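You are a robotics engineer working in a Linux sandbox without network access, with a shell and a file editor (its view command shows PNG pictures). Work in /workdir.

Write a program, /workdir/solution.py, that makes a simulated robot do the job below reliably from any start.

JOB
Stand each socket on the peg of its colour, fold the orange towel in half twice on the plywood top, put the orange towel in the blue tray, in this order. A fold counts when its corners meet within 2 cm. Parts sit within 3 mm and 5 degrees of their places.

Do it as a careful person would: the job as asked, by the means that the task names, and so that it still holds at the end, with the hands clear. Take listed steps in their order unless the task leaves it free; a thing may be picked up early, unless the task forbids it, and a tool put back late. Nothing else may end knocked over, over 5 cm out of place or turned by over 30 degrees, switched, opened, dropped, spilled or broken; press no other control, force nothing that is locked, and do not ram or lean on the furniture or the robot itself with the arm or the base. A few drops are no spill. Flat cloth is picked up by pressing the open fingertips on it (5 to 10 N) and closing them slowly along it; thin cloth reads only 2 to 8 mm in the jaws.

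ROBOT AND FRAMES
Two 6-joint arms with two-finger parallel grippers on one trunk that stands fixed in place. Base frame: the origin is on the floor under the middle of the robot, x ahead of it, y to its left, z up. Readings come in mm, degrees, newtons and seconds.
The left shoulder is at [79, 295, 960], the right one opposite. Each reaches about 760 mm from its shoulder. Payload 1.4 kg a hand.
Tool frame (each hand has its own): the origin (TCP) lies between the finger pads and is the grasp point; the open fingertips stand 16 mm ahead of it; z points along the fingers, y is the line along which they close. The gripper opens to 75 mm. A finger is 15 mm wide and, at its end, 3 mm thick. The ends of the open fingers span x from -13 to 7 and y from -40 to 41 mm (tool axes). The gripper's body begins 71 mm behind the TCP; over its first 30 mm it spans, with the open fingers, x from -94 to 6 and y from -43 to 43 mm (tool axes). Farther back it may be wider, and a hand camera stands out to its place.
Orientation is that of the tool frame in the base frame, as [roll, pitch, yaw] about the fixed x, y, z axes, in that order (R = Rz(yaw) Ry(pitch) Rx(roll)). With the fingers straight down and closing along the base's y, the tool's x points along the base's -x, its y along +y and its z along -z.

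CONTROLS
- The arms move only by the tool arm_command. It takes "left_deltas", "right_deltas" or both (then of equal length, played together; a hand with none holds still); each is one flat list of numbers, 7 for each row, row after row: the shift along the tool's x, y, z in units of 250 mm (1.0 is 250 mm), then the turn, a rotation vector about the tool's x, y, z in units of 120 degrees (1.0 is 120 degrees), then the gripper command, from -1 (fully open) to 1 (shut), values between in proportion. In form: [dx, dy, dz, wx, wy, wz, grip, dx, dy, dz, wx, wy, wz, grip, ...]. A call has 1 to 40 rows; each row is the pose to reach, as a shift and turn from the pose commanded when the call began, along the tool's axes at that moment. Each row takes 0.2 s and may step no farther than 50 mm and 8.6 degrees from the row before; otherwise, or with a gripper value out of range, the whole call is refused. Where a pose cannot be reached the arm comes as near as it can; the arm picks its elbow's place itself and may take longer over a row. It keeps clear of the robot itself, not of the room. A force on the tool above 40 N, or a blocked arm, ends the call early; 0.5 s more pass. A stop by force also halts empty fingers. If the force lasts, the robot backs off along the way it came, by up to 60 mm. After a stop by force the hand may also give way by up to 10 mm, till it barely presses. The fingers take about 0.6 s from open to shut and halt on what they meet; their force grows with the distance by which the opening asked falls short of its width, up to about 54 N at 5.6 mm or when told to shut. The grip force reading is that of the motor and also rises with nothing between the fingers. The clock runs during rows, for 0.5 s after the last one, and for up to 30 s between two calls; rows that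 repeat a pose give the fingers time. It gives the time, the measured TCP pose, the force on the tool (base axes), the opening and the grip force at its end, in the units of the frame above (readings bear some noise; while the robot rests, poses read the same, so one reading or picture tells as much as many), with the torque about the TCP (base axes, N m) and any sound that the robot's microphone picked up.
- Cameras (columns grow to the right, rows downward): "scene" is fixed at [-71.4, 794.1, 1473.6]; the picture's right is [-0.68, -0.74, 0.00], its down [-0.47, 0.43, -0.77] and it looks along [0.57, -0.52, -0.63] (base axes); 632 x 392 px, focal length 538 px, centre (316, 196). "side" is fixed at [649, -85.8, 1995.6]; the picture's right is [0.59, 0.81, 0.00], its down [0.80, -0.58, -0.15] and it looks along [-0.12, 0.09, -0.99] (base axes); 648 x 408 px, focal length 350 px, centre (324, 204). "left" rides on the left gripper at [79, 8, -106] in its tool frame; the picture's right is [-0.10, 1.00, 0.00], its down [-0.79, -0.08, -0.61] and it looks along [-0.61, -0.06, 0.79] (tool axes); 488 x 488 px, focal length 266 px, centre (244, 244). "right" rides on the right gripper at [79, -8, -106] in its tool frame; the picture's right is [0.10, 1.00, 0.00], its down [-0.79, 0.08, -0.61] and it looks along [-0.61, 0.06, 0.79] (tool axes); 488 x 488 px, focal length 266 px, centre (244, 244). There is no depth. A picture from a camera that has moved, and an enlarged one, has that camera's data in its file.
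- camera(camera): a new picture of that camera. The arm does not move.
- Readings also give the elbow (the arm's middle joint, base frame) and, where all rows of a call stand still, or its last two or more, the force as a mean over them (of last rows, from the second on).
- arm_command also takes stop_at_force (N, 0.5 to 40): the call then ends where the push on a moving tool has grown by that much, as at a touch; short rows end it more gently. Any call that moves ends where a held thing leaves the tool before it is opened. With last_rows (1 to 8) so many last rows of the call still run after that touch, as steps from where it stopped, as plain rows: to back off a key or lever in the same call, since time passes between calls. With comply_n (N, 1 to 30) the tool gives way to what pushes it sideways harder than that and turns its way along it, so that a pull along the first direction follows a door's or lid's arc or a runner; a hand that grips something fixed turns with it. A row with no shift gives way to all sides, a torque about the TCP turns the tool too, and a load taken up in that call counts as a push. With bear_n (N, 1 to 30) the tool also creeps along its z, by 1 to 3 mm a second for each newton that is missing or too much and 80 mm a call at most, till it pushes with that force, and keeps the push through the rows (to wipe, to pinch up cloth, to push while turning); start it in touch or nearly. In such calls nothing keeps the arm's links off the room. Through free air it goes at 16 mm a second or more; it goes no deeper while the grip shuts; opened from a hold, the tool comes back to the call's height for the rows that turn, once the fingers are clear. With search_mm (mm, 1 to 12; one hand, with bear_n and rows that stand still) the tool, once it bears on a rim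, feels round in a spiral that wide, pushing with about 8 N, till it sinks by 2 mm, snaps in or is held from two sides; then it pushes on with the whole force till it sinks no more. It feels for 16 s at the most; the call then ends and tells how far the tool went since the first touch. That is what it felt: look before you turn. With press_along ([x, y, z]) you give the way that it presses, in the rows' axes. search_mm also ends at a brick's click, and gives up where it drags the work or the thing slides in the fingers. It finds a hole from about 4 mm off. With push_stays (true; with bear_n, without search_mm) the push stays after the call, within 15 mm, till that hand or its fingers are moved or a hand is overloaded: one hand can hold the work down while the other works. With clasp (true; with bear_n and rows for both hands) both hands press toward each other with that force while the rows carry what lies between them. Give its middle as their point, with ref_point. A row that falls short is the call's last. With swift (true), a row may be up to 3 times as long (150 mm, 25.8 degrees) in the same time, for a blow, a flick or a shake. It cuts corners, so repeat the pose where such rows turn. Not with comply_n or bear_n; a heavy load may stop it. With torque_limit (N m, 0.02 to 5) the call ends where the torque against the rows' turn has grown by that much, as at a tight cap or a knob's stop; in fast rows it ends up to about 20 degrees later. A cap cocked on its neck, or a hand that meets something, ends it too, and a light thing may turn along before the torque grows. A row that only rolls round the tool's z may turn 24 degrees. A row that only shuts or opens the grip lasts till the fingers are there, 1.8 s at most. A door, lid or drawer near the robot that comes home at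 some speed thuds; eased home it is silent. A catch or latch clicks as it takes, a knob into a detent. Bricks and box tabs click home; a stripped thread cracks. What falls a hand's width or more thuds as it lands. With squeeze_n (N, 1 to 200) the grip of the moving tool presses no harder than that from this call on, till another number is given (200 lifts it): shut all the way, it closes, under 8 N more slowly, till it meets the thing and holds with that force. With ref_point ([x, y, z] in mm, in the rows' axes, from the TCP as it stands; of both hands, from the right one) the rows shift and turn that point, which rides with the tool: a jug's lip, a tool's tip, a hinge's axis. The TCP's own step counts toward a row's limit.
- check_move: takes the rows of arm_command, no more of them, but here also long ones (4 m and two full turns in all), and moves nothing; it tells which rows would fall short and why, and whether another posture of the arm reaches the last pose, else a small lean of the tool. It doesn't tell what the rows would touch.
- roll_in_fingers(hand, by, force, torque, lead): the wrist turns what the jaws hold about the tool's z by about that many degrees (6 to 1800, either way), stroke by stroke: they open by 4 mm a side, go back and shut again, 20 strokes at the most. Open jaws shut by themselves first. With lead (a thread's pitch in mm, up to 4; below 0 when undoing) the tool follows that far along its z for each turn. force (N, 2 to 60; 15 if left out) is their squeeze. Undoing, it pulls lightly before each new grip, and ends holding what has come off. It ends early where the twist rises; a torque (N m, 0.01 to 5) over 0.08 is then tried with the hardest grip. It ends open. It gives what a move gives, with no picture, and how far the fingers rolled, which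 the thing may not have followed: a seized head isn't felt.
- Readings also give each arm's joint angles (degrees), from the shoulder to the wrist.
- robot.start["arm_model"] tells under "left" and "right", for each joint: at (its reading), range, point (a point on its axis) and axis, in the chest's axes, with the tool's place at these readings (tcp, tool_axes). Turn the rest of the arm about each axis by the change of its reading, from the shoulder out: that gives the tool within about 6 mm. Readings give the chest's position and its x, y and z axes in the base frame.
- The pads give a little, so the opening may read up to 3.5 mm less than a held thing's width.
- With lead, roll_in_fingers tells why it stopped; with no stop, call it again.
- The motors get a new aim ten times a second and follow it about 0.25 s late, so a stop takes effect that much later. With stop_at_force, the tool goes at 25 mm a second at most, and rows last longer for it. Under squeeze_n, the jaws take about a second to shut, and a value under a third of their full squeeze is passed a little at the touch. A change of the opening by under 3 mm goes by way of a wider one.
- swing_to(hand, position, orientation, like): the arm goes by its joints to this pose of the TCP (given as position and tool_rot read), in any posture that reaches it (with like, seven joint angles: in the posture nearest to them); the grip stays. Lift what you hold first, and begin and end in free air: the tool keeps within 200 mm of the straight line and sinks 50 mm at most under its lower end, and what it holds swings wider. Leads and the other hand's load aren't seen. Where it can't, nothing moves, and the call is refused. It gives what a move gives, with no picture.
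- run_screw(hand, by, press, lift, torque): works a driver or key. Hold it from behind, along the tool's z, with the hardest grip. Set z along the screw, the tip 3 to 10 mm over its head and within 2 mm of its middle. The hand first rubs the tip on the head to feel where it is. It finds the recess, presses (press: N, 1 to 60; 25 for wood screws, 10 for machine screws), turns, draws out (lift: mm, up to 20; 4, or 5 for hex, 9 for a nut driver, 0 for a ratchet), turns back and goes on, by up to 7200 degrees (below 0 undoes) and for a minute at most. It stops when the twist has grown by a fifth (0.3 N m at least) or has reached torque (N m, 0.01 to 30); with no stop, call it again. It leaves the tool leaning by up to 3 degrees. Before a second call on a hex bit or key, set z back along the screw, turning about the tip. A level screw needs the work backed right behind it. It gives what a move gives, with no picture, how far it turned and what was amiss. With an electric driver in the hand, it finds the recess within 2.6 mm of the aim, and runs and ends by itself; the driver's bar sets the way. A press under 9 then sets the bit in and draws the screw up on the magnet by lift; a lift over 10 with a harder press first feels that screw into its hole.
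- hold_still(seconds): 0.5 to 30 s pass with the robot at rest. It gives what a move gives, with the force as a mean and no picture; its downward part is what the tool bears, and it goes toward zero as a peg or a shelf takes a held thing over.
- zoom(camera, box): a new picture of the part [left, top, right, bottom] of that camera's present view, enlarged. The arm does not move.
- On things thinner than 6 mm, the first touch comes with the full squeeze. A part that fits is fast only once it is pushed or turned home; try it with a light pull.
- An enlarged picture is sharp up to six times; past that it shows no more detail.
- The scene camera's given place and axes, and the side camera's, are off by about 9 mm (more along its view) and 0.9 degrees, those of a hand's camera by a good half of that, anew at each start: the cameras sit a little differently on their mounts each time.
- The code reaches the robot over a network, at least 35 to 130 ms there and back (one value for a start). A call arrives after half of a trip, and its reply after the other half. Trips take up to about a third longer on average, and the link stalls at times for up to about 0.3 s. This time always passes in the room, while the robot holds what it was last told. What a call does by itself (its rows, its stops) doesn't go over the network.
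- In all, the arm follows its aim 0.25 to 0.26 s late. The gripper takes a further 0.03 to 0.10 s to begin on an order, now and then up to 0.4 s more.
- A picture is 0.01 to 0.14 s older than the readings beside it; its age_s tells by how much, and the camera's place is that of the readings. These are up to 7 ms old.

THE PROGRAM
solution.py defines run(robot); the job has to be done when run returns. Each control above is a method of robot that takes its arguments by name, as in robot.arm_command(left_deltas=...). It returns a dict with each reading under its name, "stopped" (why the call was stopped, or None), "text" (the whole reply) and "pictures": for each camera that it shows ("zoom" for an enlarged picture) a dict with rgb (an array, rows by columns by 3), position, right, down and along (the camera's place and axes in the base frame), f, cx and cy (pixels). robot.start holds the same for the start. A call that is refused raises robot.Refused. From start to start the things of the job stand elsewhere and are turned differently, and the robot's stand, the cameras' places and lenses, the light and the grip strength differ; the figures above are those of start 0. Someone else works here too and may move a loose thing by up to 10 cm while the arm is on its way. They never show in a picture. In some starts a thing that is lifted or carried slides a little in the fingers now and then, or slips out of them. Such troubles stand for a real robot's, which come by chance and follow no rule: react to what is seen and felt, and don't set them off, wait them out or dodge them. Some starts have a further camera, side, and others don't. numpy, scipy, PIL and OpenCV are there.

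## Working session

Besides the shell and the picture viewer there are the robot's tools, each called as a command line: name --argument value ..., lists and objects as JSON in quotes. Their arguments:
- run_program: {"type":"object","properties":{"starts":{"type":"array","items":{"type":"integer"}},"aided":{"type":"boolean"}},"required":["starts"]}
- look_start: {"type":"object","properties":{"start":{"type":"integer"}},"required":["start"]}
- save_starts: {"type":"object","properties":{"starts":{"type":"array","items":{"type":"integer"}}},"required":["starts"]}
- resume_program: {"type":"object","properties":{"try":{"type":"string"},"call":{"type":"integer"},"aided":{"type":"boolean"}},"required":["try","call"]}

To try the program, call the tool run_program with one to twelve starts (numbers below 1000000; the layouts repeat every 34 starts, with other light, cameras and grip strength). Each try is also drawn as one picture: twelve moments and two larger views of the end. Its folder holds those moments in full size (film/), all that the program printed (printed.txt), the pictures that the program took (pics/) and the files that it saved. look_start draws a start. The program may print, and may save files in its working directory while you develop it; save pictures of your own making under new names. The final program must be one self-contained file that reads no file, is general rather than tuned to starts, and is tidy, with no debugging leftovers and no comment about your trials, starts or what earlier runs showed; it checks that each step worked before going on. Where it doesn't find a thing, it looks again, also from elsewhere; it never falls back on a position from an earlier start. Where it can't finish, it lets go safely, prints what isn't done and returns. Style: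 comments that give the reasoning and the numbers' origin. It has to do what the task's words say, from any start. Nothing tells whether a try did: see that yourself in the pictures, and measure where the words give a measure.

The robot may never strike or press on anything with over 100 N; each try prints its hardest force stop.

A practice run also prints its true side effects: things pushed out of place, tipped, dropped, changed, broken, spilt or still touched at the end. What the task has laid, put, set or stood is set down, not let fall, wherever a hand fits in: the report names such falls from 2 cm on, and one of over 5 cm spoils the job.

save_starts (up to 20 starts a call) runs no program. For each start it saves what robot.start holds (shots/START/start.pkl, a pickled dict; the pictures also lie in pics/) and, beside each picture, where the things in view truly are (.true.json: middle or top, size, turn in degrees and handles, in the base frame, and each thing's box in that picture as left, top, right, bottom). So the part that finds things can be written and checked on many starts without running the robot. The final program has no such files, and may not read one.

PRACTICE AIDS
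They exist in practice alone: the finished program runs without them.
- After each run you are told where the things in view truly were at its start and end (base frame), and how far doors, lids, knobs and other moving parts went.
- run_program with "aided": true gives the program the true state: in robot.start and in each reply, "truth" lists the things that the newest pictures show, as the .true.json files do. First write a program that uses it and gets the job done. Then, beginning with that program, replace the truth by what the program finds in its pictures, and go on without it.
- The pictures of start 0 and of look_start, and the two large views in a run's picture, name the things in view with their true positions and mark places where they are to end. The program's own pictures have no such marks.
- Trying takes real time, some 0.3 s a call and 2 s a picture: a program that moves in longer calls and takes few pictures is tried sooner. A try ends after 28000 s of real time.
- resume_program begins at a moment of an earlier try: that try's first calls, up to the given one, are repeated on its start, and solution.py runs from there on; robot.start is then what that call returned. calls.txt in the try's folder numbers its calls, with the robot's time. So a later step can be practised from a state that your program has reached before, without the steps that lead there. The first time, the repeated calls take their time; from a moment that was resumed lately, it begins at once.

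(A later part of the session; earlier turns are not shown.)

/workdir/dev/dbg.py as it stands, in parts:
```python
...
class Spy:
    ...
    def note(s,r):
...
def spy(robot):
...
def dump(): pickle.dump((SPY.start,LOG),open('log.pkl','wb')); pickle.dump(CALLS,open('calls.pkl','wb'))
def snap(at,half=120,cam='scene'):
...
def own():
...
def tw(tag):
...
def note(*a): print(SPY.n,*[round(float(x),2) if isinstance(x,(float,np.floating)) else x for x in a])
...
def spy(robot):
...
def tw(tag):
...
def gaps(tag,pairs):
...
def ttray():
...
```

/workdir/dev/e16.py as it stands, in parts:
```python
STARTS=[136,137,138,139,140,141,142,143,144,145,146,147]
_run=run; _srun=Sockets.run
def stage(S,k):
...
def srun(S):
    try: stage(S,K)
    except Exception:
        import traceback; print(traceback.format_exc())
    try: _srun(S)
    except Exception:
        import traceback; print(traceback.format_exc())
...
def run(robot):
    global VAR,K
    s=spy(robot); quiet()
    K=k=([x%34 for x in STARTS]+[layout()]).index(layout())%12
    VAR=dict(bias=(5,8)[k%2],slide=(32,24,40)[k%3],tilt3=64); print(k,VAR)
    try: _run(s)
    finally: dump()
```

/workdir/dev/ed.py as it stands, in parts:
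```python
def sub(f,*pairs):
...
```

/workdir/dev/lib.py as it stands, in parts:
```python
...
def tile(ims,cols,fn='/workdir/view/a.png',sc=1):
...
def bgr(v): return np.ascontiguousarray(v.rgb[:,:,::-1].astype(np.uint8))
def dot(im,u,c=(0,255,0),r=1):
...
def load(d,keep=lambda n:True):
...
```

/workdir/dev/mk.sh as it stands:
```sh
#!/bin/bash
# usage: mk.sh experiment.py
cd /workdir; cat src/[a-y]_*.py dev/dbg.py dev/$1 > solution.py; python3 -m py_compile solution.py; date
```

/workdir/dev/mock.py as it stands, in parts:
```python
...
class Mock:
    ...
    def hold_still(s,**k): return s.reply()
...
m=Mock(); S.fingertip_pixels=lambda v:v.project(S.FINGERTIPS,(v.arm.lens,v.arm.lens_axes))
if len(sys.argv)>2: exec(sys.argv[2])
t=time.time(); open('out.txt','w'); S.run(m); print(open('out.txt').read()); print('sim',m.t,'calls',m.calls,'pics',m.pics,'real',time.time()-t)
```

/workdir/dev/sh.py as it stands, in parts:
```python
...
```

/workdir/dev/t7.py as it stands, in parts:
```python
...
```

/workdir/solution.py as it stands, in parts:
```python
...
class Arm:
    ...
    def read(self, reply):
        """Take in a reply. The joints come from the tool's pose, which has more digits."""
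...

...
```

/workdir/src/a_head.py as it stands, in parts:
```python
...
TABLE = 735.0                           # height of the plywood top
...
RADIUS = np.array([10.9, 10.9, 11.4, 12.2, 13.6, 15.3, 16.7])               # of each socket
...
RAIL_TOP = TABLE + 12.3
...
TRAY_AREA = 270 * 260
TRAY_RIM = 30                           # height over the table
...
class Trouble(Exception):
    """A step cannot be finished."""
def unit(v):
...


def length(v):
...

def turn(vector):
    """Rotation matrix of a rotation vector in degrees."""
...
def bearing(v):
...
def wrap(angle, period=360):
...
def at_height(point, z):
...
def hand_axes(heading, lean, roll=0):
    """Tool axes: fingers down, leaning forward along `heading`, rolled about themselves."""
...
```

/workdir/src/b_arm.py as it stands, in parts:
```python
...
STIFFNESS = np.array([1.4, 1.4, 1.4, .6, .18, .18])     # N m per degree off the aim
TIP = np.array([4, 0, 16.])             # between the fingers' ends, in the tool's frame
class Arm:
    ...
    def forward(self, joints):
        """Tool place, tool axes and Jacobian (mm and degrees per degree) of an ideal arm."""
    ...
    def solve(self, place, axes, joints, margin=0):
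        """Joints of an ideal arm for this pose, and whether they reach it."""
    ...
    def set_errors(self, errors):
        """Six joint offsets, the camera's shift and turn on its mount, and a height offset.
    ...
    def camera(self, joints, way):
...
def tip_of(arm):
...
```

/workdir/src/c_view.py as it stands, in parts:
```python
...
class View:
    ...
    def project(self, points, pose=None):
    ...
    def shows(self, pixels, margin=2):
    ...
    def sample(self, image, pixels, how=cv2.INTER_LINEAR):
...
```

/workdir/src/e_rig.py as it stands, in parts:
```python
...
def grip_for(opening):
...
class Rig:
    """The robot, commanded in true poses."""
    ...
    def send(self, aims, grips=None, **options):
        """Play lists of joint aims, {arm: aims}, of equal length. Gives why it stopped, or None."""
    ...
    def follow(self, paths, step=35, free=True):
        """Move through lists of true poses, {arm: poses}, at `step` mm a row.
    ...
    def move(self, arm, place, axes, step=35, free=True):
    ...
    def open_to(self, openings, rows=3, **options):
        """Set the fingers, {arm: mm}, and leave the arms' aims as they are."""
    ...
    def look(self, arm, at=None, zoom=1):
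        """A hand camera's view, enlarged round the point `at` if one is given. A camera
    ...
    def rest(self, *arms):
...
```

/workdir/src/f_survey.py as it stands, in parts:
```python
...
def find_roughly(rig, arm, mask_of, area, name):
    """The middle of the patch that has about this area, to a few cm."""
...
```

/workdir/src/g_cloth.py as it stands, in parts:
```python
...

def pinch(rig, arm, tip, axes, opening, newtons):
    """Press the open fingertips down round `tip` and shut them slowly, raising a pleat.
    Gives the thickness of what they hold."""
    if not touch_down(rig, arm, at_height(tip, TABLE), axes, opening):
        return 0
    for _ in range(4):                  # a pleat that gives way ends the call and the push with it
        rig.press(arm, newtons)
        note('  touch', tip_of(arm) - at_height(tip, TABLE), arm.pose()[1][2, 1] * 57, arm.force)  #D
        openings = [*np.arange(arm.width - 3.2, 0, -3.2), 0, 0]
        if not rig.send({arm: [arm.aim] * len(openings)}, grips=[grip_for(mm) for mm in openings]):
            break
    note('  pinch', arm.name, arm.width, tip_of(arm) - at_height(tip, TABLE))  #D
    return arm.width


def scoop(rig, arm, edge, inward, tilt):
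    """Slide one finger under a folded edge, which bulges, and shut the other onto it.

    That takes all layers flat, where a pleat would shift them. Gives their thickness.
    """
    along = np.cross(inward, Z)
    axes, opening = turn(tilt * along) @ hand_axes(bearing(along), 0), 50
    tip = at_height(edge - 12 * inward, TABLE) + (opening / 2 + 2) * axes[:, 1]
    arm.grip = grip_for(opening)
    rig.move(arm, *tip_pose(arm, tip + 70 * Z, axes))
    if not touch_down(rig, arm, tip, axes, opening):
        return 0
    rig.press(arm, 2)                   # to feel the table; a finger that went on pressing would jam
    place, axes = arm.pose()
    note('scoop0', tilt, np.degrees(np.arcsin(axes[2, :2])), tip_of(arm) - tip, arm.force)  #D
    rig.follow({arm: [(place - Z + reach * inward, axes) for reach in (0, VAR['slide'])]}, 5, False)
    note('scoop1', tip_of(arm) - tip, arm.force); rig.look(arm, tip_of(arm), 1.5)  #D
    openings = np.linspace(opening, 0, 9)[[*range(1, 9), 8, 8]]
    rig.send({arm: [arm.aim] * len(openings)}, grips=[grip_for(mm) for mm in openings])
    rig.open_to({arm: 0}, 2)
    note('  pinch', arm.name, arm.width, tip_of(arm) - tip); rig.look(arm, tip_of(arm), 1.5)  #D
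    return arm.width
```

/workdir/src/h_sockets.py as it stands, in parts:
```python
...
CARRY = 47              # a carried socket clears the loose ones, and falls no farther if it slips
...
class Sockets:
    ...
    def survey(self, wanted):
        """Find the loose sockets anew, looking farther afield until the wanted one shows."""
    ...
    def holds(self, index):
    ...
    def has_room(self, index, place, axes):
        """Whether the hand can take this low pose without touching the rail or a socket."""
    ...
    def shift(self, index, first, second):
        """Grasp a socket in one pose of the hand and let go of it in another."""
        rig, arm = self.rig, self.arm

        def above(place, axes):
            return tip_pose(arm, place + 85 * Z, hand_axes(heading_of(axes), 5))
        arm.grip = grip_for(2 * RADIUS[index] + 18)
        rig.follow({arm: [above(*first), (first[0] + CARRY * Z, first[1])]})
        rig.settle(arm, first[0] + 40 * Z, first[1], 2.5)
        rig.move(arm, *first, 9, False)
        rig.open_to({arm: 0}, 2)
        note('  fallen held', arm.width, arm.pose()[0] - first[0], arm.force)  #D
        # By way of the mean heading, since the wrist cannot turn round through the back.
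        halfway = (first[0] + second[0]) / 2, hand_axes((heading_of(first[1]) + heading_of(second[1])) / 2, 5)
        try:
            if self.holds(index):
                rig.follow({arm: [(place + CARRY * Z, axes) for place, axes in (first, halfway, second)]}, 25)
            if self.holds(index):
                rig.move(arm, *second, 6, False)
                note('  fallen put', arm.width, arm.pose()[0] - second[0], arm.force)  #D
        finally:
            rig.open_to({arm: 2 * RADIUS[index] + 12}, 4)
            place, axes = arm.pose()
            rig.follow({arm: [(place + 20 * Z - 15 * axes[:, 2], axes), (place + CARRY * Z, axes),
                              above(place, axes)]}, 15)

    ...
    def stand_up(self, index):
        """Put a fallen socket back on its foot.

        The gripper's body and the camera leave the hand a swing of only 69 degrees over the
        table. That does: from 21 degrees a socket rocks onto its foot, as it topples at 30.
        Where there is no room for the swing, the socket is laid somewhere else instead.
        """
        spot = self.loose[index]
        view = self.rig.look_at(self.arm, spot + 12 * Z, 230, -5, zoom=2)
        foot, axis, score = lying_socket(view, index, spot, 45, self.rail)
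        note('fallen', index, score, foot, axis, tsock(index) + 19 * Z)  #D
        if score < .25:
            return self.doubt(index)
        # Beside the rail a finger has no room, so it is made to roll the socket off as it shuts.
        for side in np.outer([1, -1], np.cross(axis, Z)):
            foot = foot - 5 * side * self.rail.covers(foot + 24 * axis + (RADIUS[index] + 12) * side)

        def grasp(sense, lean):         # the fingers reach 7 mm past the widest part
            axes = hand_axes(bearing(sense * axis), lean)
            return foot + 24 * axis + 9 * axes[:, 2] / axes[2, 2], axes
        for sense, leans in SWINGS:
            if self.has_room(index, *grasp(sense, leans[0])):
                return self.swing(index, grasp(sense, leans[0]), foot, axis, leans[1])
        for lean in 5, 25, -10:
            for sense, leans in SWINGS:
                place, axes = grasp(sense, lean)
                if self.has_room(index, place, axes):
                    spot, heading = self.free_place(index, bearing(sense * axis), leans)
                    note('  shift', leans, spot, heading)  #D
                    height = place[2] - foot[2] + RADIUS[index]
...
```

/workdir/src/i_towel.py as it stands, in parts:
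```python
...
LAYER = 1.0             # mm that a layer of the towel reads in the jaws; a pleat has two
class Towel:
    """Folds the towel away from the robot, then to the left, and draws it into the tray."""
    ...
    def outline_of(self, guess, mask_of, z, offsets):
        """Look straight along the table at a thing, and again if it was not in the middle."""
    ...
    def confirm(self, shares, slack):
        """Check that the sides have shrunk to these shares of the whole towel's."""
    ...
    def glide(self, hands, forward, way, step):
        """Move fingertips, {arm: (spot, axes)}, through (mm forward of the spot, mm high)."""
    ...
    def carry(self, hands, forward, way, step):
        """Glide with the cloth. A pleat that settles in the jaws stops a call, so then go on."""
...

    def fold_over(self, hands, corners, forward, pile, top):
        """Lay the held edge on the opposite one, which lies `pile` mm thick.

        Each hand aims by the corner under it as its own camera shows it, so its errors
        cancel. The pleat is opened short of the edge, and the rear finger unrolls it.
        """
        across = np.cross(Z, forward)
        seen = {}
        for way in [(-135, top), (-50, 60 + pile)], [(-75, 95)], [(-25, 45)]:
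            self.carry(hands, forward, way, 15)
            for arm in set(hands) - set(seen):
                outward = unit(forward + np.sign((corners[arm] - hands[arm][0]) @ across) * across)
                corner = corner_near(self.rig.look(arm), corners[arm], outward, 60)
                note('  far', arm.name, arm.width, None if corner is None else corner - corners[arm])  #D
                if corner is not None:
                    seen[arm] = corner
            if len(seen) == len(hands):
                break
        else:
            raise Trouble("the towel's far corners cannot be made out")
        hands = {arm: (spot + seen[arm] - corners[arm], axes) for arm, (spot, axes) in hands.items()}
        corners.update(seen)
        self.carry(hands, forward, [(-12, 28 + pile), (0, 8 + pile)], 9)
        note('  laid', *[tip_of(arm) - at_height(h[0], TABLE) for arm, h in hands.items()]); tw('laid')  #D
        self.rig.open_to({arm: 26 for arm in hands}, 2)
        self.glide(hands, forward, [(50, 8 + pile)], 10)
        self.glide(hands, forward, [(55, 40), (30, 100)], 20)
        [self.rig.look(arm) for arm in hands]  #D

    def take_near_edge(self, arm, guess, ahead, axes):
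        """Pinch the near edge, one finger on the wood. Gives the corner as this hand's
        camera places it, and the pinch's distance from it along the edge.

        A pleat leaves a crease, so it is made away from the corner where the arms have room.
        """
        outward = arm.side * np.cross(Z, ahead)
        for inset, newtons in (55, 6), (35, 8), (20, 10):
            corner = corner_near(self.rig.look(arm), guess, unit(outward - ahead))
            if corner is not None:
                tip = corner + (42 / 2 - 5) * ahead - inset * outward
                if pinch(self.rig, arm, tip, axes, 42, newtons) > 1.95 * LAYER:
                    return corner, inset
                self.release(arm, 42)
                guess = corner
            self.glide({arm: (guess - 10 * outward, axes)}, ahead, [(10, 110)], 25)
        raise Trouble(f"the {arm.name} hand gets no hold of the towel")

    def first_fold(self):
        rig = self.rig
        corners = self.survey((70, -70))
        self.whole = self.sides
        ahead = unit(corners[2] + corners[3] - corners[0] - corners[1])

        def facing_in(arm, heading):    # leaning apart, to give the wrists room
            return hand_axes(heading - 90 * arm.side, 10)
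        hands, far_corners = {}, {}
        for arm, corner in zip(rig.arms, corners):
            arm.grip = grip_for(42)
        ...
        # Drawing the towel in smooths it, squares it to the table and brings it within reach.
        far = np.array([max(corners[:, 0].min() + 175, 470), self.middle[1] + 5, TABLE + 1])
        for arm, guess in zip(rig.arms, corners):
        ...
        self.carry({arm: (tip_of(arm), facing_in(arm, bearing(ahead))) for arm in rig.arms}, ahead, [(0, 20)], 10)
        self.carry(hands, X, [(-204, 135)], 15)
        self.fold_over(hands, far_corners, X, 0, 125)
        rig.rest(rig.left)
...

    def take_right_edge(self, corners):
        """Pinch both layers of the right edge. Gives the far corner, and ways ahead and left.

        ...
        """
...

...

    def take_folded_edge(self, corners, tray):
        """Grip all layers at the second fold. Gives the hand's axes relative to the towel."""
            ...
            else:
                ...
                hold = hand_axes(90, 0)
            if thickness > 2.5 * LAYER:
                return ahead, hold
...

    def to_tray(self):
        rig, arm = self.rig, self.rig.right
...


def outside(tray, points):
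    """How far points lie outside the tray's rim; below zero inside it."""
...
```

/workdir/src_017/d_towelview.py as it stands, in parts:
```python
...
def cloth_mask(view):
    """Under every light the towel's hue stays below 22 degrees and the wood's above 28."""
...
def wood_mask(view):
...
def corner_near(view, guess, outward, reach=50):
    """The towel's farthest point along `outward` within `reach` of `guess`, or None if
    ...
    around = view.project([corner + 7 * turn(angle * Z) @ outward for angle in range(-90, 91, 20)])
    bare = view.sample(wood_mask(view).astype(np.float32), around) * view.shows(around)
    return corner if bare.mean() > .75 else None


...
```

```bash
cd /workdir && grep -n "drift\|pinch(rig" runs/013_start34/solution.py | cut -c1-190 | tail -5; for b in 012 013 015; do echo == $b; python3 dev/t7.py $b tilt2,open2,in2 fold2 2>/dev/null || python3 - $b <<'EOF'
import glob,sys,re
for d in sorted(glob.glob(f'runs/{sys.argv[1]}*')):
    L=open(d+'/out.txt').read().split('\n'); V=eval(L[0].split(' ',1)[1])
    i=[k for k,l in enumerate(L) if 'GAP fold1' in l]; j=[k for k,l in enumerate(L) if 'GAP fold2' in l]
    if not i: continue
    S=L[i[0]:j[0]+1 if j else None]
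    print(d[-2:],V['tilt2'],V['open2'],V.get('in2'),[l.split()[3] for l in S if ' pinch ' in l],*re.findall(r'\[[^\]]*\]',S[-1])[1:3])
EOF
done; sed -n '/ cal /,/GAP fold1/p' runs/018_start138/out.txt | grep "far\|towel"; grep -v "seat \[\|hover\|down\| held .* 0\.[0-9]*$" runs/018_start138/out.txt | sed -n '/STAGED/,/ cal /p' | cut -c1-130 | head -40
```

```text
900:    sideways = np.linalg.solve(arm.forward(arm.joints)[2], np.r_[np.zeros(3) + drift, 0, 0, 0])
908:    note('  pinch', arm.name, arm.width, tip_of(arm) - at_height(tip, TABLE) - drift)  #D
1177:                pinch(rig, arm, corner + inward[arm], hands[arm][1], 40)
1210:        pinch(rig, arm, corner + inward, turn(VAR['tilt2'] * ahead) @ axes, opening, VAR['n2'], opening / 2 * left)
1241:        pinch(rig, arm, spot, turn(VAR['tilt3'] * ahead) @ axes, opening, 7, (opening / 2 + 3) * left)
== 012
34 0 50 None ['5.0'] [8 3 6] [11 -4 16]
36 2 50 None ['2.7'] [ 13 -54  27] [  94 -259    0]
39 4 50 None ['5.3'] [17  5  0] [17  0 12]
40 0 50 None ['10.1'] [ 2 20 13] [ 107 -147    0]
43 2 50 None ['4.5'] [20 20  1] [20 15  8]
45 4 50 None ['6.5'] [11 -6  1] [ 12 -13  20]
46 0 60 None ['4.2'] [31 16  3] [33 -1 11]
47 2 60 None ['4.5'] [ 1 -9  5] [  0 -14  22]
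53 4 60 None ['4.1'] [9 3 2] [ 8  0 15]
59 0 60 None ['3.7'] [  0 -33  29] [  4 -51  24]
65 4 60 None ['7.2'] [ 0  4 11] [  1 -11   6]
== 013
34 5 32 70 ['2.6'] [ 1 12  8] [ 3 -5  5]
36 5 40 70 ['6.5'] [-4 14  0] [-4  8 10]
39 5 50 70 ['4.3'] [-8  3  2] [-6 -1 10]
40 5 32 70 ['2.2'] [-8 32  3] [-6  0  8]
43 5 40 70 ['2.7'] [-2 18  0] [-2 13  5]
45 5 50 70 ['4.3'] [-18   5   4] [-16   0  17]
46 5 32 50 ['8.0'] [ 1 20 17] [-4 10 12]
47 5 40 50 ['2.4'] [ 34 -44  16] [  74 -279    0]
53 5 50 50 ['4.3'] [-3  6  9] [-3 -1 12]
59 5 32 50 ['2.6'] [-1 23 10] [-7 12 13]
64 5 40 50 ['2.7'] [-1 17  2] [ 3  5 11]
65 5 50 50 ['3.2'] [-3  3  5] [-14 -28  21]
== 015
72 4 50 75 ['5.9'] [14  7  0] [16 -1 19]
87 7 50 75 ['8.3'] [-13   0  15] [-19 -28   5]
88 4 50 75 ['2.3'] [ -47 -243    3] [-21  -1   5]
89 7 50 75 ['2.1'] [-89 -29   3] [  80 -107    0]
90 4 50 75 ['2.6'] [-25  -1   3] [  17 -206    6]
91 7 50 75 ['1.7'] [-164 -228    2] [-90 -56   1]
92 4 50 75 ['6.7'] [ 6 -1  1] [ 8 -4  9]
93 7 50 75 ['1.9'] [-219 -356    1] [  27 -373    0]
94 4 50 75 ['4.9'] [-61  -2  11] [-1 -6  2]
95 7 50 75 ['4.2'] [-28 -84   2] [  75 -233    0]
96 4 50 75 ['4.5'] [-3  3  3] [-6 -3 14]
97 7 50 75 ['1.8'] [-205 -234    2] [  2 -29   3]
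530 towel [366. 312. 368. 312.]
547   far left 2.4 [ -9.2 -16.3   0. ]
548   far right 2.2 [-40.9 -13.2   0. ]
155 STAGED {'name': 'white banded socket', 'centre': [575.0, 256.0, 763.0], 'size': [33.0, 32.0, 38.0], 'yaw': -3.0, 'tilt': 90, '
159 survey 1 {} {6: (3, 0.7)}
169 survey 1 {6: 1} {6: (3, 0.5)}
175 check {0, 1, 2, 3, 4, 5}
177 fallen 6 0.4 [591.4 261.2 764. ] [-0.9 -0.3  0. ] [575. 256. 763.]
179   swing -31 [492.8 273.8 735. ] 90
183   fallen held 38.4 [-0.2  0.6  0.4] [-1.   0.4  1.9]
189 survey 1 {6: 1} {6: (4, 0.5)}
191 fallen 6 0.48 [582.  239.3 764. ] [-0.2  1.   0. ] [580. 255. 763.]
193   swing -31 [492.8 273.8 735. ] -75
197   fallen held 28.7 [ 4.  -2.5  9.6] [-1.2  1.4  6.9]
  [198 row 3 (left hand): the held thing left the tool]
204 survey 1 {6: 1} {6: (3, 0.5)}
206 fallen 6 0.35 [590.4 260.7 764. ] [-0.8 -0.6  0. ] [580. 254. 763.]
208   swing -31 [492.8 273.8 735. ] 90
212   fallen held 38.9 [-2.6  0.6  0.2] [-0.8 -0.4  4.5]
218 survey 1 {6: 1} {6: (1, 0.5)}
220 fallen 6 0.35 [593. 260. 764.] [-0.8 -0.6  0. ] [582. 252. 763.]
222   swing -31 [492.8 273.8 735. ] 90
227   fallen held 38.9 [-4.   0.6 -2.7] [-0.7 -1.2  2.3]
233 survey 1 {6: 1} {6: (4, 0.6)}
235 fallen 6 0.35 [593.2 259.1 764. ] [-0.8 -0.6  0. ] [582. 251. 763.]
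237   swing -31 [492.8 273.8 735. ] 90
241   fallen held 38.4 [-2.8 -1.1 -1.7] [ 0.8 -0.2  2.7]
247 survey 1 {} {6: (10, 0.6)}
259 check {0, 1, 2, 3, 4, 5}
269 survey 1 {6: 1} {6: (4, 0.4)}
271 fallen 6 0.37 [594.4 243.5 764. ] [-1.   0.1  0. ] [583. 247. 763.]
273   swing -31 [492.8 273.8 735. ] -75
277   fallen held 0.0 [-6.6 -5.  -3.3] [-1.6  0.1  0.9]
293 survey 6 {} {6: (4, 0.8)}
318 survey 9 {} {6: (4, 0.2)}
344 survey 9 {6: 2} {6: (158, 0.1)}
366 survey 9 {} {6: (4, 0.1)}
378 check {0, 1, 2, 3, 4, 5}
403 survey 9 {6: 2} {6: (103, 0.1)}
425 survey 9 {} {6: (0, 0.0)}
451 survey 9 {6: 2} {6: (134, 0.1)}
473 survey 9 {6: 2} {6: (158, 0.0)}
495 survey 9 {6: 2} {6: (103, 0.0)}
```

```bash
cd /workdir && grep -n "^ *27[5-8]\b" runs/018_start142/calls.txt | cut -c1-150; head -3 runs/018_start142/calls.txt | cut -c1-200; cat > dev/mkres.py <<'EOF'
# embeds the calibration of earlier tries, for resumed experiments: mkres.py body.py run...
import sys,pickle,base64,numpy as np
S=[]
for d in sys.argv[2:]:
    start,L=pickle.load(open(f'/workdir/runs/{d}/log.pkl','rb'))
    for p in start['pictures'].values(): p['rgb']=p['rgb'].shape
    S.append((start,{l['arm']:l['errors'] for l in L if l['arm']})); del L
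open('/workdir/dev/_res.py','w').write(f'''
import base64
STATES=pickle.loads(base64.b64decode({base64.b64encode(pickle.dumps(S))!r}))
def resume(robot):
    now=robot.start; f=robot.camera(camera='right')['pictures']['right']['f']
    start,errors=min(STATES,key=lambda s:abs(s[0]['pictures']['right']['f']-f))
    for p in start['pictures'].values(): p['rgb']=np.zeros(p['rgb'],np.uint8)
    s=spy(robot); s.start=start; s.note(start); rig=Rig(s); r=s.hold_still(seconds=.5)
    for a in rig.arms:
        a.set_errors(errors[a.name]); a.read(r); a.aim=a.joints.copy(); a.grip=1. if a.width<15 else grip_for(a.width)
    return rig
'''+open('/workdir/dev/'+sys.argv[1]).read())
EOF
cat > dev/r1.py <<'EOF'
def run(robot):
    global VAR
    VAR=dict(bias=7,slide=32,tilt3=64)
    rig=resume(robot); arm=rig.right
    try:
        torque = -7 * np.degrees(arm.forward(arm.joints)[2][2]) / 1000
        arm.way = np.clip(torque / STIFFNESS / arm.friction, -1, 1)
        arm.aim = arm.joints + torque / STIFFNESS + arm.friction * arm.way
        t=Towel(rig,None); t.whole=np.array([366,312,366,312]); c=own(); tw('start')
        hand={arm:(tip_of(arm),hand_axes(0,0))}
        for way in [(0,20),(15,35)],[(60,85)],[(110,100)]:
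            t.glide(hand,Y,way,12); rig.look(arm); snap(hand[arm][0]+40*Y); note('w',arm.width); tw('up')
    finally: dump()
EOF
python3 dev/mkres.py r1.py 018_start142 018_start143 018_start138; bash dev/mk.sh _res.py
```

```text
275:275 420.6 s arm_command
276:276 421.8 s arm_command
277:277 426.4 s arm_command
278:278 426.5 s zoom
1 3.4 s arm_command
2 3.5 s camera
3 4.7 s arm_command
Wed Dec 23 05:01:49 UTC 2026
```

resume_program --try "018_start142" --call 277 --aided true

```text
start 142: the program ran to its end; ended at 439 s after 16 calls; force stops 0; side effects: shop towel is still touched; picture: runs/019_start142/film.png
truly, at the start (base frame, mm): orange banded socket middle [476.0, 207.0, 754.0], turned 57.0 degrees; purple banded socket middle [467.0, 310.0, 754.0], turned -86.0 degrees; yellow banded socket middle [485.0, 259.0, 754.0], turned 163.0 degrees; green banded socket middle [551.0, 442.0, 754.0], turned 42.0 degrees; blue banded socket middle [402.0, 256.0, 754.0], turned -127.0 degrees; red banded socket middle [530.0, 131.0, 754.0], turned 172.0 degrees; white banded socket middle [433.0, 120.0, 754.0], turned 86.0 degrees; orange towel middle [580.0, -85.0, 736.0], its own corners [[400.0, 79.0, 736.0], [445.0, -288.0, 736.0], [760.0, -250.0, 736.0], [714.0, 117.0, 736.0]], 99% lying open; plywood top top [630.0, -70.0, 735.0], turned -90.0 degrees; blue tray top [539.0, -454.0, 739.0], turned -90.0 degrees
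truly, at the end (base frame, mm): orange banded socket middle [603.0, 379.0, 766.0], turned 77.0 degrees; purple banded socket middle [604.0, 344.0, 766.0], turned -83.0 degrees; yellow banded socket middle [604.0, 309.0, 766.0], turned 170.0 degrees; green banded socket middle [605.0, 272.0, 766.0], turned -15.0 degrees; blue banded socket middle [604.0, 233.0, 766.0], turned -129.0 degrees; red banded socket middle [604.0, 195.0, 766.0], turned -180.0 degrees; white banded socket middle [604.0, 152.0, 766.0], turned 93.0 degrees; orange towel middle [486.0, -65.0, 760.0], its own corners [[578.0, 88.0, 737.0], [537.0, -165.0, 853.0], [528.0, -145.0, 851.0], [575.0, 90.0, 736.0]], 36% lying open; plywood top top [630.0, -70.0, 735.0], turned -90.0 degrees; blue tray top [539.0, -454.0, 739.0], turned -90.0 degrees; blue tray middle [539.0, -454.0, 750.0], turned -90.0 degrees
3 start [[578, 89, 737], [532, -281, 750], [520, -279, 736], [575, 90, 736]] 757.0
6 w 2.9
7 up [[578, 88, 737], [530, -268, 786], [524, -254, 783], [575, 90, 736]] 792.0
10 w 2.9
11 up [[578, 88, 737], [531, -221, 847], [525, -203, 841], [575, 90, 736]] 848.0
14 w 2.9
15 up [[578, 88, 737], [537, -165, 853], [528, -145, 851], [575, 90, 736]] 864.0
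```

resume_program --try "018_start143" --call 350 --aided true

```text
start 143: the program ran to its end; ended at 532 s after 16 calls; force stops 0; side effects: shop towel is still touched; picture: runs/020_start143/film.png
truly, at the start (base frame, mm): orange banded socket middle [367.0, 231.0, 754.0], turned -172.0 degrees; purple banded socket middle [397.0, 293.0, 754.0], turned -173.0 degrees; yellow banded socket middle [439.0, 382.0, 754.0], turned 86.0 degrees; green banded socket middle [494.0, 339.0, 754.0], turned -60.0 degrees; blue banded socket middle [416.0, 119.0, 754.0], turned -133.0 degrees; red banded socket middle [466.0, 200.0, 754.0], turned -31.0 degrees; white banded socket middle [499.0, 432.0, 754.0], turned 178.0 degrees; orange towel middle [530.0, -135.0, 736.0], its own corners [[350.0, 29.0, 736.0], [394.0, -338.0, 736.0], [710.0, -300.0, 736.0], [664.0, 67.0, 736.0]], 99% lying open; plywood top top [580.0, -120.0, 735.0], turned -90.0 degrees; blue tray top [545.0, -523.0, 739.0], turned -106.0 degrees
truly, at the end (base frame, mm): orange banded socket middle [555.0, 329.0, 766.0], turned -156.0 degrees; purple banded socket middle [555.0, 294.0, 766.0], turned -176.0 degrees; yellow banded socket middle [554.0, 259.0, 766.0], turned 68.0 degrees; green banded socket middle [553.0, 222.0, 766.0], turned -74.0 degrees; blue banded socket middle [555.0, 184.0, 766.0], turned -115.0 degrees; red banded socket middle [554.0, 145.0, 766.0], turned -32.0 degrees; white banded socket middle [554.0, 102.0, 766.0], turned 129.0 degrees; orange towel middle [422.0, -117.0, 760.0], its own corners [[502.0, 38.0, 738.0], [477.0, -227.0, 826.0], [473.0, -224.0, 824.0], [498.0, 42.0, 736.0]], 35% lying open; plywood top top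 [580.0, -120.0, 735.0], turned -90.0 degrees; blue tray top [545.0, -523.0, 739.0], turned -106.0 degrees; blue tray middle [545.0, -523.0, 750.0], turned -106.0 degrees; socket set leaflet middle [692.0, 292.0, 868.0], turned -91.0 degrees
3 start [[502, 38, 738], [475, -319, 778], [474, -322, 769], [498, 42, 736]] 778.0
6 w 3.2
7 up [[502, 38, 738], [483, -324, 777], [474, -327, 758], [498, 42, 736]] 800.0
10 w 3.2
11 up [[502, 38, 738], [474, -285, 820], [473, -280, 815], [498, 42, 736]] 852.0
14 w 3.2
15 up [[502, 38, 738], [477, -227, 826], [473, -224, 824], [498, 42, 736]] 863.0
```

```bash
cd /workdir && cat > dev/y2.py <<'EOF'
exec(open('/workdir/dev/lib.py').read())
ims=[]
for d,src,n in(('019_start142','018_start142',272),('020_start143','018_start143',345)):
    c=np.array(load(src,lambda m:m==n)[2][0].l['truth']['orange towel']['own_corners'])
    left=unit(c[3]-c[2]); ahead=np.cross(left,Z)
    for v in load(d)[2]:
        if v.arm:
            im=bgr(v); dot(im,v.project([c[2]+a*left-b*ahead for a in(0,30,60,90) for b in(0,30,60,90)]),r=3); ims.append(im)
tile(ims,3,sc=.7)
EOF
python3 dev/y2.py
```

```text
(no output)
```

View /workdir/view/a.png

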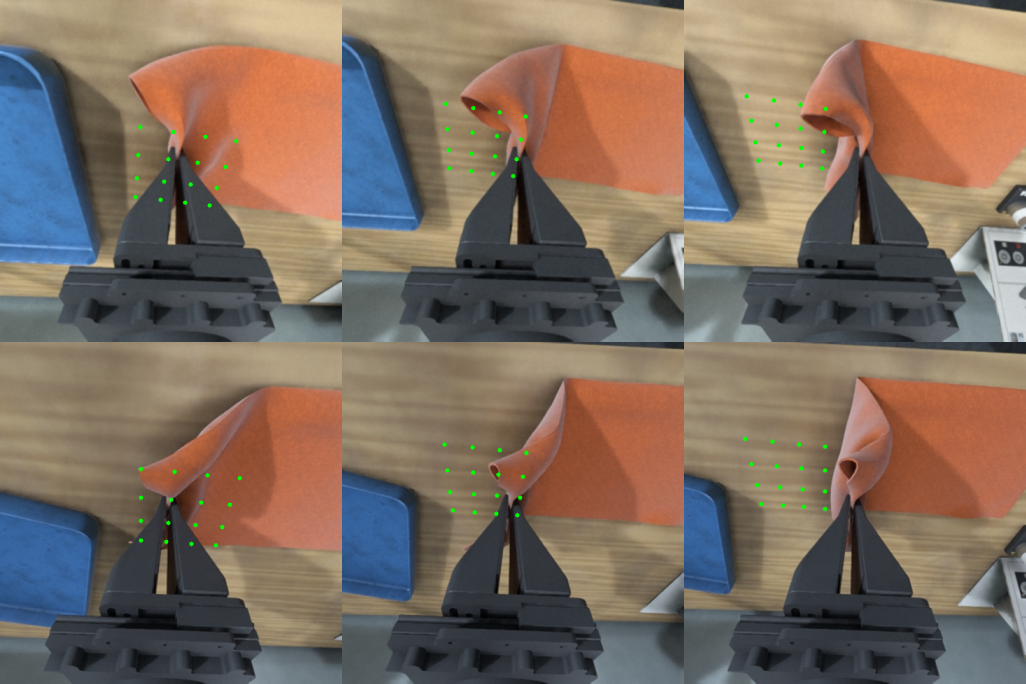

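```bash
cd /workdir && sed -n '/GAP fold2/,$p' runs/018_start136/out.txt | cut -c1-130; grep -h inside runs/018*/out.txt; python3 dev/sh.py 5 0.5 018_start136=n355-405
```

```text
306 GAP fold2 [ 2 -2  1] [ 2 -5  3] [ 2 -9  5] [506 161 736] 0.26 754.0
308 towel [189. 163. 184. 159.]
318 tray [ -7.6   1.5 -15. ] [263.4 268.1   0. ] -0.51
320 towel [189. 165. 188. 159.]
320 room 135.0
324   at [-1.3 -0.4  0.5]
325 scoop0 64 [ 0.1 64.1] [-2.1 -0.1  0.4] [-0.2 -0.5  3.6]
326 scoop1 [ 1.5 30.3  1.2] [-1.3 -1.9  0.8]
329   pinch right 2.3 [ 1.8 32.1 -1.5]
334 towel [188. 166. 182. 161.]
334 room 148.78
339   at [-0.2  0.7  1.1]
340 scoop0 64 [ 0.4 63.8] [-0.8  1.3  0.7] [ 1.6 -2.   2.4]
341 scoop1 [ 1.7 32.3  1.1] [-1.  -1.8  0.6]
344   pinch right 3.4 [ 2.9 34.7  0.2]
346 GAP pinched [ 2 -2  1] [ 2 -5  3] [ 2 -9  5] [506 171 736] 0.25 770.0
350 GAP rim [2 3 5] [ 5 -6 20] [ 5 -7 26] [ 691 -272  736] 0.2 840.0
351   w 3.4
368 tray [ -6.8   2.3 -15. ] [261.  267.8   0. ] 0.11
370 towel [189. 174. 192. 156.]
371 GAP end [1 1 3] [  3 -17   2] [  2 -19   4] [ 712 -376  740] 0.26 761.0
371 inside [-46.3 -34.9   0.4 -27.5]
373 towel [187. 170. 190. 155.]
377   at [ 6.1 -1.2 14.9]
381 towel [188. 172. 188. 158.]
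385   at [ 6.1 -4.  16.4]
389 towel [187. 170. 194. 158.]
392   at [ 8.7 -0.1 18.1]
396 towel [187. 167. 194. 155.]
399   at [ 6.6 -1.9 18. ]
403 towel [185. 161. 196. 156.]
Stopped: the hand gets no hold of the folded towel. Not done: the towel in the tray.
371 inside [-46.3 -34.9   0.4 -27.5]
408 inside [-43.3 -35.2 -18.9 -43.8]
394 inside [-45.  -18.5 -28.  -53.7]
355 inside [-44.2 -35.8 -23.3 -53.9]
389 inside [-53.4 -18.8 -10.5 -51.1]
463 inside [-28.5 -44.4 -60.  -41. ]
445 inside [-46.2 -38.7  -1.  -20.5]
335 inside [-49.2 -19.7 -14.3 -51.9]
451 inside [-40.9 -33.5 -25.6 -45.7]
```

View /workdir/view/a.png

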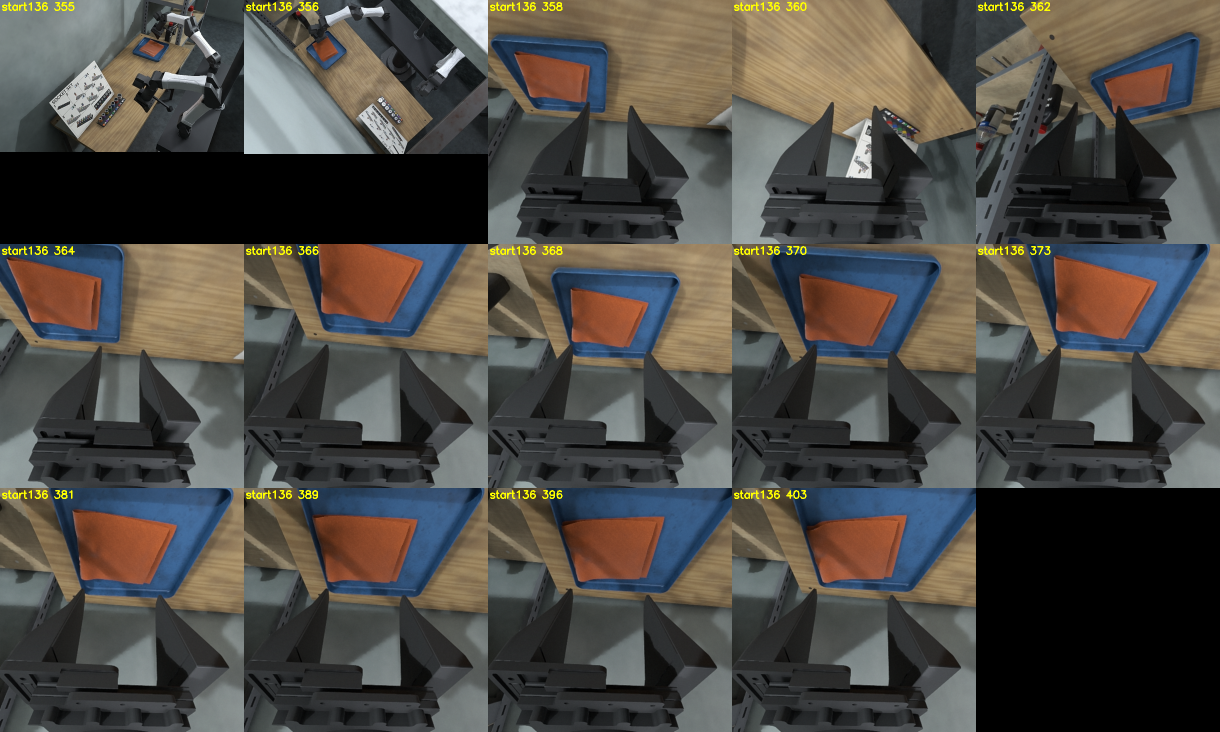

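```bash
cd /workdir && cat > dev/y3.py <<'EOF'
exec(open('/workdir/dev/lib.py').read())
import re,sys
np.set_printoptions(precision=0)
for d in sorted(sum([glob.glob(f'/workdir/runs/{p}*') for p in sys.argv[1:]],[])):
    txt=open(d+'/out.txt').read(); m=re.search(r'GAP rim.*\n(?: +\[.*\n)*(\d+)   w',txt); e=re.search(r'(\d+) GAP end',txt)
    if not m or not e: continue
    L=pickle.load(open(d+'/log.pkl','rb'))[1]; n=int(m.group(1))+1
    p,A=[l for l in L if l['n']==n][0]['pose']; tr=[l for l in L if l['n']<=int(e.group(1))][-1]['truth']
    t=tr['blue tray']; c=np.array(t.get('top') or t['centre']); F=turn(wrap(t['yaw'],90)*Z); tw=tr['orange towel']; mid=np.array(tw['centre']); c3=np.array(tw['own_corners'][3])
    print(d[-3:],'reach %d lean %d yaw %d'%(length((p-[79,-295,0])[:2]),np.degrees(np.arccos(-A[2,2])),wrap(t['yaw'],90)),'tip',((p+A@TIP-c)@F)[:2],'mid',((mid-c)@F)[:2],'turn %d'%(bearing((c3-mid)@F)-49))
EOF
python3 dev/y3.py 017 018
```

```text
110 reach 560 lean 24 yaw -12 tip [ -8. -70.] mid [  7. -15.] turn -9
111 reach 467 lean 0 yaw 26 tip [ -3. -73.] mid [-11. -16.] turn 1
112 reach 492 lean 8 yaw -2 tip [ -6. -80.] mid [ -8. -11.] turn 1
113 reach 353 lean 0 yaw -2 tip [ -7. -75.] mid [-7. -9.] turn 4
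114 reach 561 lean 27 yaw -19 tip [  4. -89.] mid [  9. -23.] turn -14
115 reach 476 lean 2 yaw -13 tip [ -2. -69.] mid [ 0. -6.] turn 4
116 reach 510 lean 11 yaw 6 tip [ -9. -80.] mid [-9. -7.] turn -2
117 reach 470 lean 2 yaw -1 tip [ -4. -72.] mid [-6. -4.] turn 0
118 reach 485 lean 5 yaw 11 tip [ -4. -77.] mid [ -7. -22.] turn -1
119 reach 516 lean 14 yaw -9 tip [-10. -70.] mid [  1. -11.] turn -7
121 reach 449 lean 0 yaw 4 tip [-10. -79.] mid [-2. -8.] turn 2
132 reach 622 lean 34 yaw 13 tip [-21. -55.] mid [-21.  -0.] turn -4
136 reach 575 lean 26 yaw 3 tip [ -9. -74.] mid [  5. -23.] turn -6
137 reach 503 lean 12 yaw -2 tip [-14. -79.] mid [-2. -9.] turn -5
139 reach 452 lean 0 yaw -17 tip [  4. -80.] mid [ -6. -15.] turn 1
140 reach 498 lean 6 yaw -14 tip [ -4. -61.] mid [-15. -12.] turn -2
141 reach 531 lean 11 yaw 15 tip [ -1. -63.] mid [ -7. -20.] turn -2
143 reach 532 lean 5 yaw -16 tip [ -4. -82.] mid [-18.  12.] turn 23
144 reach 558 lean 21 yaw -12 tip [-11. -73.] mid [  5. -23.] turn -13
145 reach 471 lean 0 yaw 26 tip [  2. -73.] mid [ -7. -20.] turn 0
147 reach 352 lean 0 yaw -2 tip [ -9. -76.] mid [-8. -3.] turn -3
```

```bash
cd /workdir && cat > /tmp/e.py <<'EOF'
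exec(open('/workdir/dev/ed.py').read())
sub('d_towelview.py',
'''    bare = view.sample(wood_mask(view).astype(np.float32), around) * view.shows(around)
    return corner if bare.mean() > .75 else None
''','''    bare = view.sample(wood_mask(view).astype(np.float32), around)
    return corner if bare.mean() > .75 and view.shows(view.project(corner)) else None
''')
sub('h_sockets.py',
'''            if self.holds(index):
                rig.follow({arm: [(place + CARRY''','''            if arm.width > RADIUS[index]:
                rig.follow({arm: [(place + CARRY''',
'''            if self.holds(index):
                rig.move(arm, *second''','''            if arm.width > RADIUS[index]:
                rig.move(arm, *second''',
'''            if self.has_room(index, *grasp(sense, leans[0])):''','''            if foot[2] < RAIL_TOP + 8 and self.has_room(index, *grasp(sense, leans[0])):''',
'''        Where there is no room for the swing, the socket is laid somewhere else instead.
''','''        Where there is no room for the swing, or on the rail, whose labels confuse the view of
        it, the socket is laid somewhere else instead.
''')
sub('g_cloth.py',"VAR['slide']","36",
'''def pinch(rig, arm, tip, axes, opening, newtons):
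    """Press the open fingertips down round `tip` and shut them slowly, raising a pleat.
    Gives the thickness of what they hold."""''','''def pinch(rig, arm, tip, axes, opening, newtons, drift=(0, 0, 0)):
    """Press the open fingertips down round `tip` and shut them slowly, raising a pleat, while
    the hand moves by `drift`. Gives the thickness of what they hold."""''',
'''    for _ in range(4):                  # a pleat''','''    sideways = np.linalg.solve(arm.forward(arm.joints)[2], np.r_[drift, 0, 0, 0]) / opening
    for _ in range(4):                  # a pleat''',
'''        if not rig.send({arm: [arm.aim] * len(openings)}, grips''','''        aims = [arm.aim + sideways * (arm.width - mm) for mm in openings]
        if not rig.send({arm: aims}, grips''')
s=open('/workdir/src/i_towel.py').read()
def cut(a,b): return s[s.index(a):s.index(b) if b else None]
sub('i_towel.py',
'def fold_over(self, hands, corners, forward, pile, top):','def fold_over(self, hands, corners, forward, arc, pile):',
'for way in [(-135, top), (-50, 60 + pile)], [(-75, 95)], [(-25, 45)]:','for way in arc, [(-40, 40 + pile)], [(-75, 80)]:',
'> 1.95 * LAYER','> 1.5 * LAYER',
'max(corners[:, 0].min() + 175, 470)','max(corners[:, 0].min() + 150, 445)',
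'[(-204, 135)]','[(-179, 135)]',
'far_corners, X, 0, 125)','far_corners, X, [(-120, 125), (-38, 60)], 0)',
cut('    def take_right_edge','    def take_folded_edge'),
'''    def lies_at(self, corner, left):
        """Whether there is still cloth on the table just inside this far right corner."""
        view, ahead = self.rig.look(self.rig.right), np.cross(left, Z)
        points = [corner + a * left - b * ahead for a in (15, 25, 35) for b in (10, 18, 26)]
        note('  left behind', view.sample(cloth_mask(view).astype(np.float32), view.project(points)).mean())  #D
        return view.sample(cloth_mask(view).astype(np.float32), view.project(points)).mean() > .5

    def take_right_edge(self, corners):
        """Lift both layers of the right edge. Gives the hand, the far corner and the way left.

        A finger on the cloth would drag the top layer alone. So the hand is tilted until
        it bears on the outer finger, which then pushes both edges up against the inner one.
        """
        rig, arm = self.rig, self.rig.right
        for inset, drift in (90, 0), (75, 20), (100, 25):       # a drift pushes the edges farther
            left = unit(corners[0] + corners[3] - corners[1] - corners[2])
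            ahead = np.cross(left, Z)
            axes, arm.grip = hand_axes(bearing(ahead), 0), grip_for(50)
            self.glide({arm: (corners[2] + 10 * left, axes)}, ahead, [(10 + drift, 85)], 35)
            corner = corner_near(rig.look(arm), corners[2], unit(ahead - left))
            note('  corner', None if corner is None else corner - corners[2])  #D
            if corner is not None:
                tip = corner + (50 / 2 - 6) * left - inset * ahead
                tip = tip + VAR['bad'] * (not drift) * left  #D
                thickness = pinch(rig, arm, tip, turn(VAR['tilt2'] * ahead) @ axes, 50, 7, drift * left)
                hand = {arm: (tip_of(arm), axes)}
                if thickness > 1.5 * LAYER:
                    self.glide(hand, left, [(0, 20), (15, 35)], 10)
                    self.glide(hand, left, [(60, 85)], 15)
                    note('  w', arm.width); tw('lifted')  #D
                    if arm.width > LAYER and not self.lies_at(corner, left):
                        return hand, corner, left
                # Lay back what was lifted, and stroke the pleat out toward the edge.
                self.glide(hand, left, [(15, 25), (5, 10)], 10)
                rig.open_to({arm: 18}, 2)
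                self.glide({arm: (corner - inset * ahead, axes)}, left, [(-10, 8), (-10, 85)], 10)
                gaps('missed', ((0, 3), (1, 2)))  #D
            corners = self.survey()
        raise Trouble("the hand gets no hold of both layers")

    def second_fold(self, corners):
        arm = self.rig.right
        hand, corner, left = self.take_right_edge(corners)
        (spot, axes), ahead = hand[arm], np.cross(left, Z)
        target = {arm: corner + (self.whole[0] - 4) * left}
        hand = {arm: (target[arm] + ((spot - corner) @ ahead + 1) * ahead - (41 - VAR['bias']) * left, axes)}
        self.fold_over(hand, target, left, [(-147, 100), (-62, 65)], 5)
        self.middle = at_height(target[arm] - self.whole[1] / 4 * ahead - self.whole[0] / 4 * left, TABLE)
        gaps('fold2', ((0, 3), (1, 3), (2, 3)))  #D
        self.confirm((.5, .5), (20, 30))

    def find_tray(self, guess):
        """The tray's middle, its axes (x across, y toward the robot's left) and half sizes."""
        outline = self.outline_of(guess, tray_mask, TABLE + TRAY_RIM, (50, -50))
        if outline is None:
            raise Trouble("the tray is out of the hand camera's sight")
        centre, _, yaw = cv2.minAreaRect(outline[:, :2].astype(np.float32))
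        axes = turn(wrap(yaw, 90) * Z)
        note('tray', at_height(centre, TABLE) - ttray()[0], np.ptp(outline @ axes, axis=0), wrap(yaw - ttray()[1], 90))  #D
        return at_height(centre, TABLE), axes, np.ptp(outline @ axes, axis=0)[:2] / 2

''',
"VAR['tilt3']","64",
'if thickness > 2.5 * LAYER:','if thickness > (1.5 if attempt else 2.5) * LAYER:',
cut('    def to_tray','def outside'),
'''    def draw_in(self, corners, tray):
        """Draw the towel over the tray's rim by its folded edge. Lifted clear, it would hang
        and tuck its layers under when set down."""
        arm, (centre, frame, _) = self.rig.right, tray
        ahead, hold = self.take_folded_edge(corners, tray)
        spot, inlet = tip_of(arm), -frame[:, 1]
        gaps('pinched', ((0, 3), (1, 3), (2, 3)))  #D
        # At a far tray, the near side of it spares the hand some of its lean.
        away = at_height(centre + 62 * inlet - arm.base, 0)
        hand = {arm: (centre - np.clip((length(away) - 520) / 5, 0, 25) * unit(away), frame @ hold)}
        try:
            self.carry({arm: (spot, turn(bearing(ahead) * Z) @ hold)}, np.cross(ahead, Z), [(0, 30), (15, 60)], 15)
            self.carry(hand, inlet, [(np.clip((spot - centre) @ inlet + 60, -170, -50), 60), (-40, 60)], 15)
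            self.rig.look(arm); gaps('rim', ((0, 3), (1, 3), (2, 3)))  #D
            self.carry(hand, inlet, [(35, 45), (65, 18)], 12)
            note('  w', arm.width); self.rig.look(arm)  #D
        except Trouble as trouble:      # it can be taken up again where it lies
            print(trouble)
        self.middle = at_height(tip_of(arm) - 70 * inlet, TABLE)
        self.rig.open_to({arm: 40}, 2)
        self.glide({arm: (tip_of(arm), frame @ hold)}, -X, [(0, 40), (25, 100)], 15)

    def to_tray(self):
        rig = self.rig
        rig.rest(rig.right)
        guess = find_roughly(rig, rig.right, tray_mask, TRAY_AREA, "tray")
        for tries_left in 3, 2, 1, 0:
            tray = self.find_tray(guess)
            guess, corners = tray[0], self.survey()
            gaps('end', ((0, 3), (1, 3), (2, 3))); note('inside', outside(tray, corners))  #D
            if outside(tray, corners).max() < 5:        # a raised edge seems to lie farther out
                break
            if not tries_left:
                raise Trouble("the towel does not lie wholly in the tray")
            self.draw_in(corners, tray)
        self.confirm((.5, .5), (20, 30))


''')
sub('dev/e16.py','STARTS=[136,137,138,139,140,141,142,143,144,145,146,147]','STARTS=list(range(148,160))',
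"    try: stage(S,K)\n","    try: K in(2,6) and stage(S,K)\n",
"VAR=dict(bias=(5,8)[k%2],slide=(32,24,40)[k%3],tilt3=64)","VAR=dict(bias=9,tilt2=4.1,bad=14*(k%4==3))")
EOF
python3 /tmp/e.py; bash dev/mk.sh e16.py; sed -i "s/^if len(sys.argv)>2: exec/S.Towel.lies_at=lambda *a,f=S.Towel.lies_at:f(*a) and False\n&/" dev/mock.py; bash dev/mockall.sh 12 13 20 30; tail -3 /tmp/m30.txt
```

```text
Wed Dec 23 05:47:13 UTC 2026
13 0 126 check {0, 1, 2, 3, 4, 5, 6} 215 inside [397. 219.6 255. 432.4] 241 inside [-34.3 -25.8 -36.3 -25.6]
12 0 126 check {0, 1, 2, 3, 4, 5, 6} 215 inside [343.7 284.5 194.9 367. ] 241 inside [-28.6 -21.6 -28.9 -22.2]
20 0 127 check {0, 1, 2, 3, 4, 5, 6} 216 inside [480.1 301.8 280.2 458.1] 242 inside [-32. -42.3 -31.9 -42.6]
30 0 126 check {0, 1, 2, 3, 4, 5, 6} 215 inside [491. 315.7 280.4 455.8] 241 inside [-27.1 -35.2 -28. -38.2]
The job is done.

sim 343.00000000000006 calls 153 pics 76 real 23.978256702423096
```

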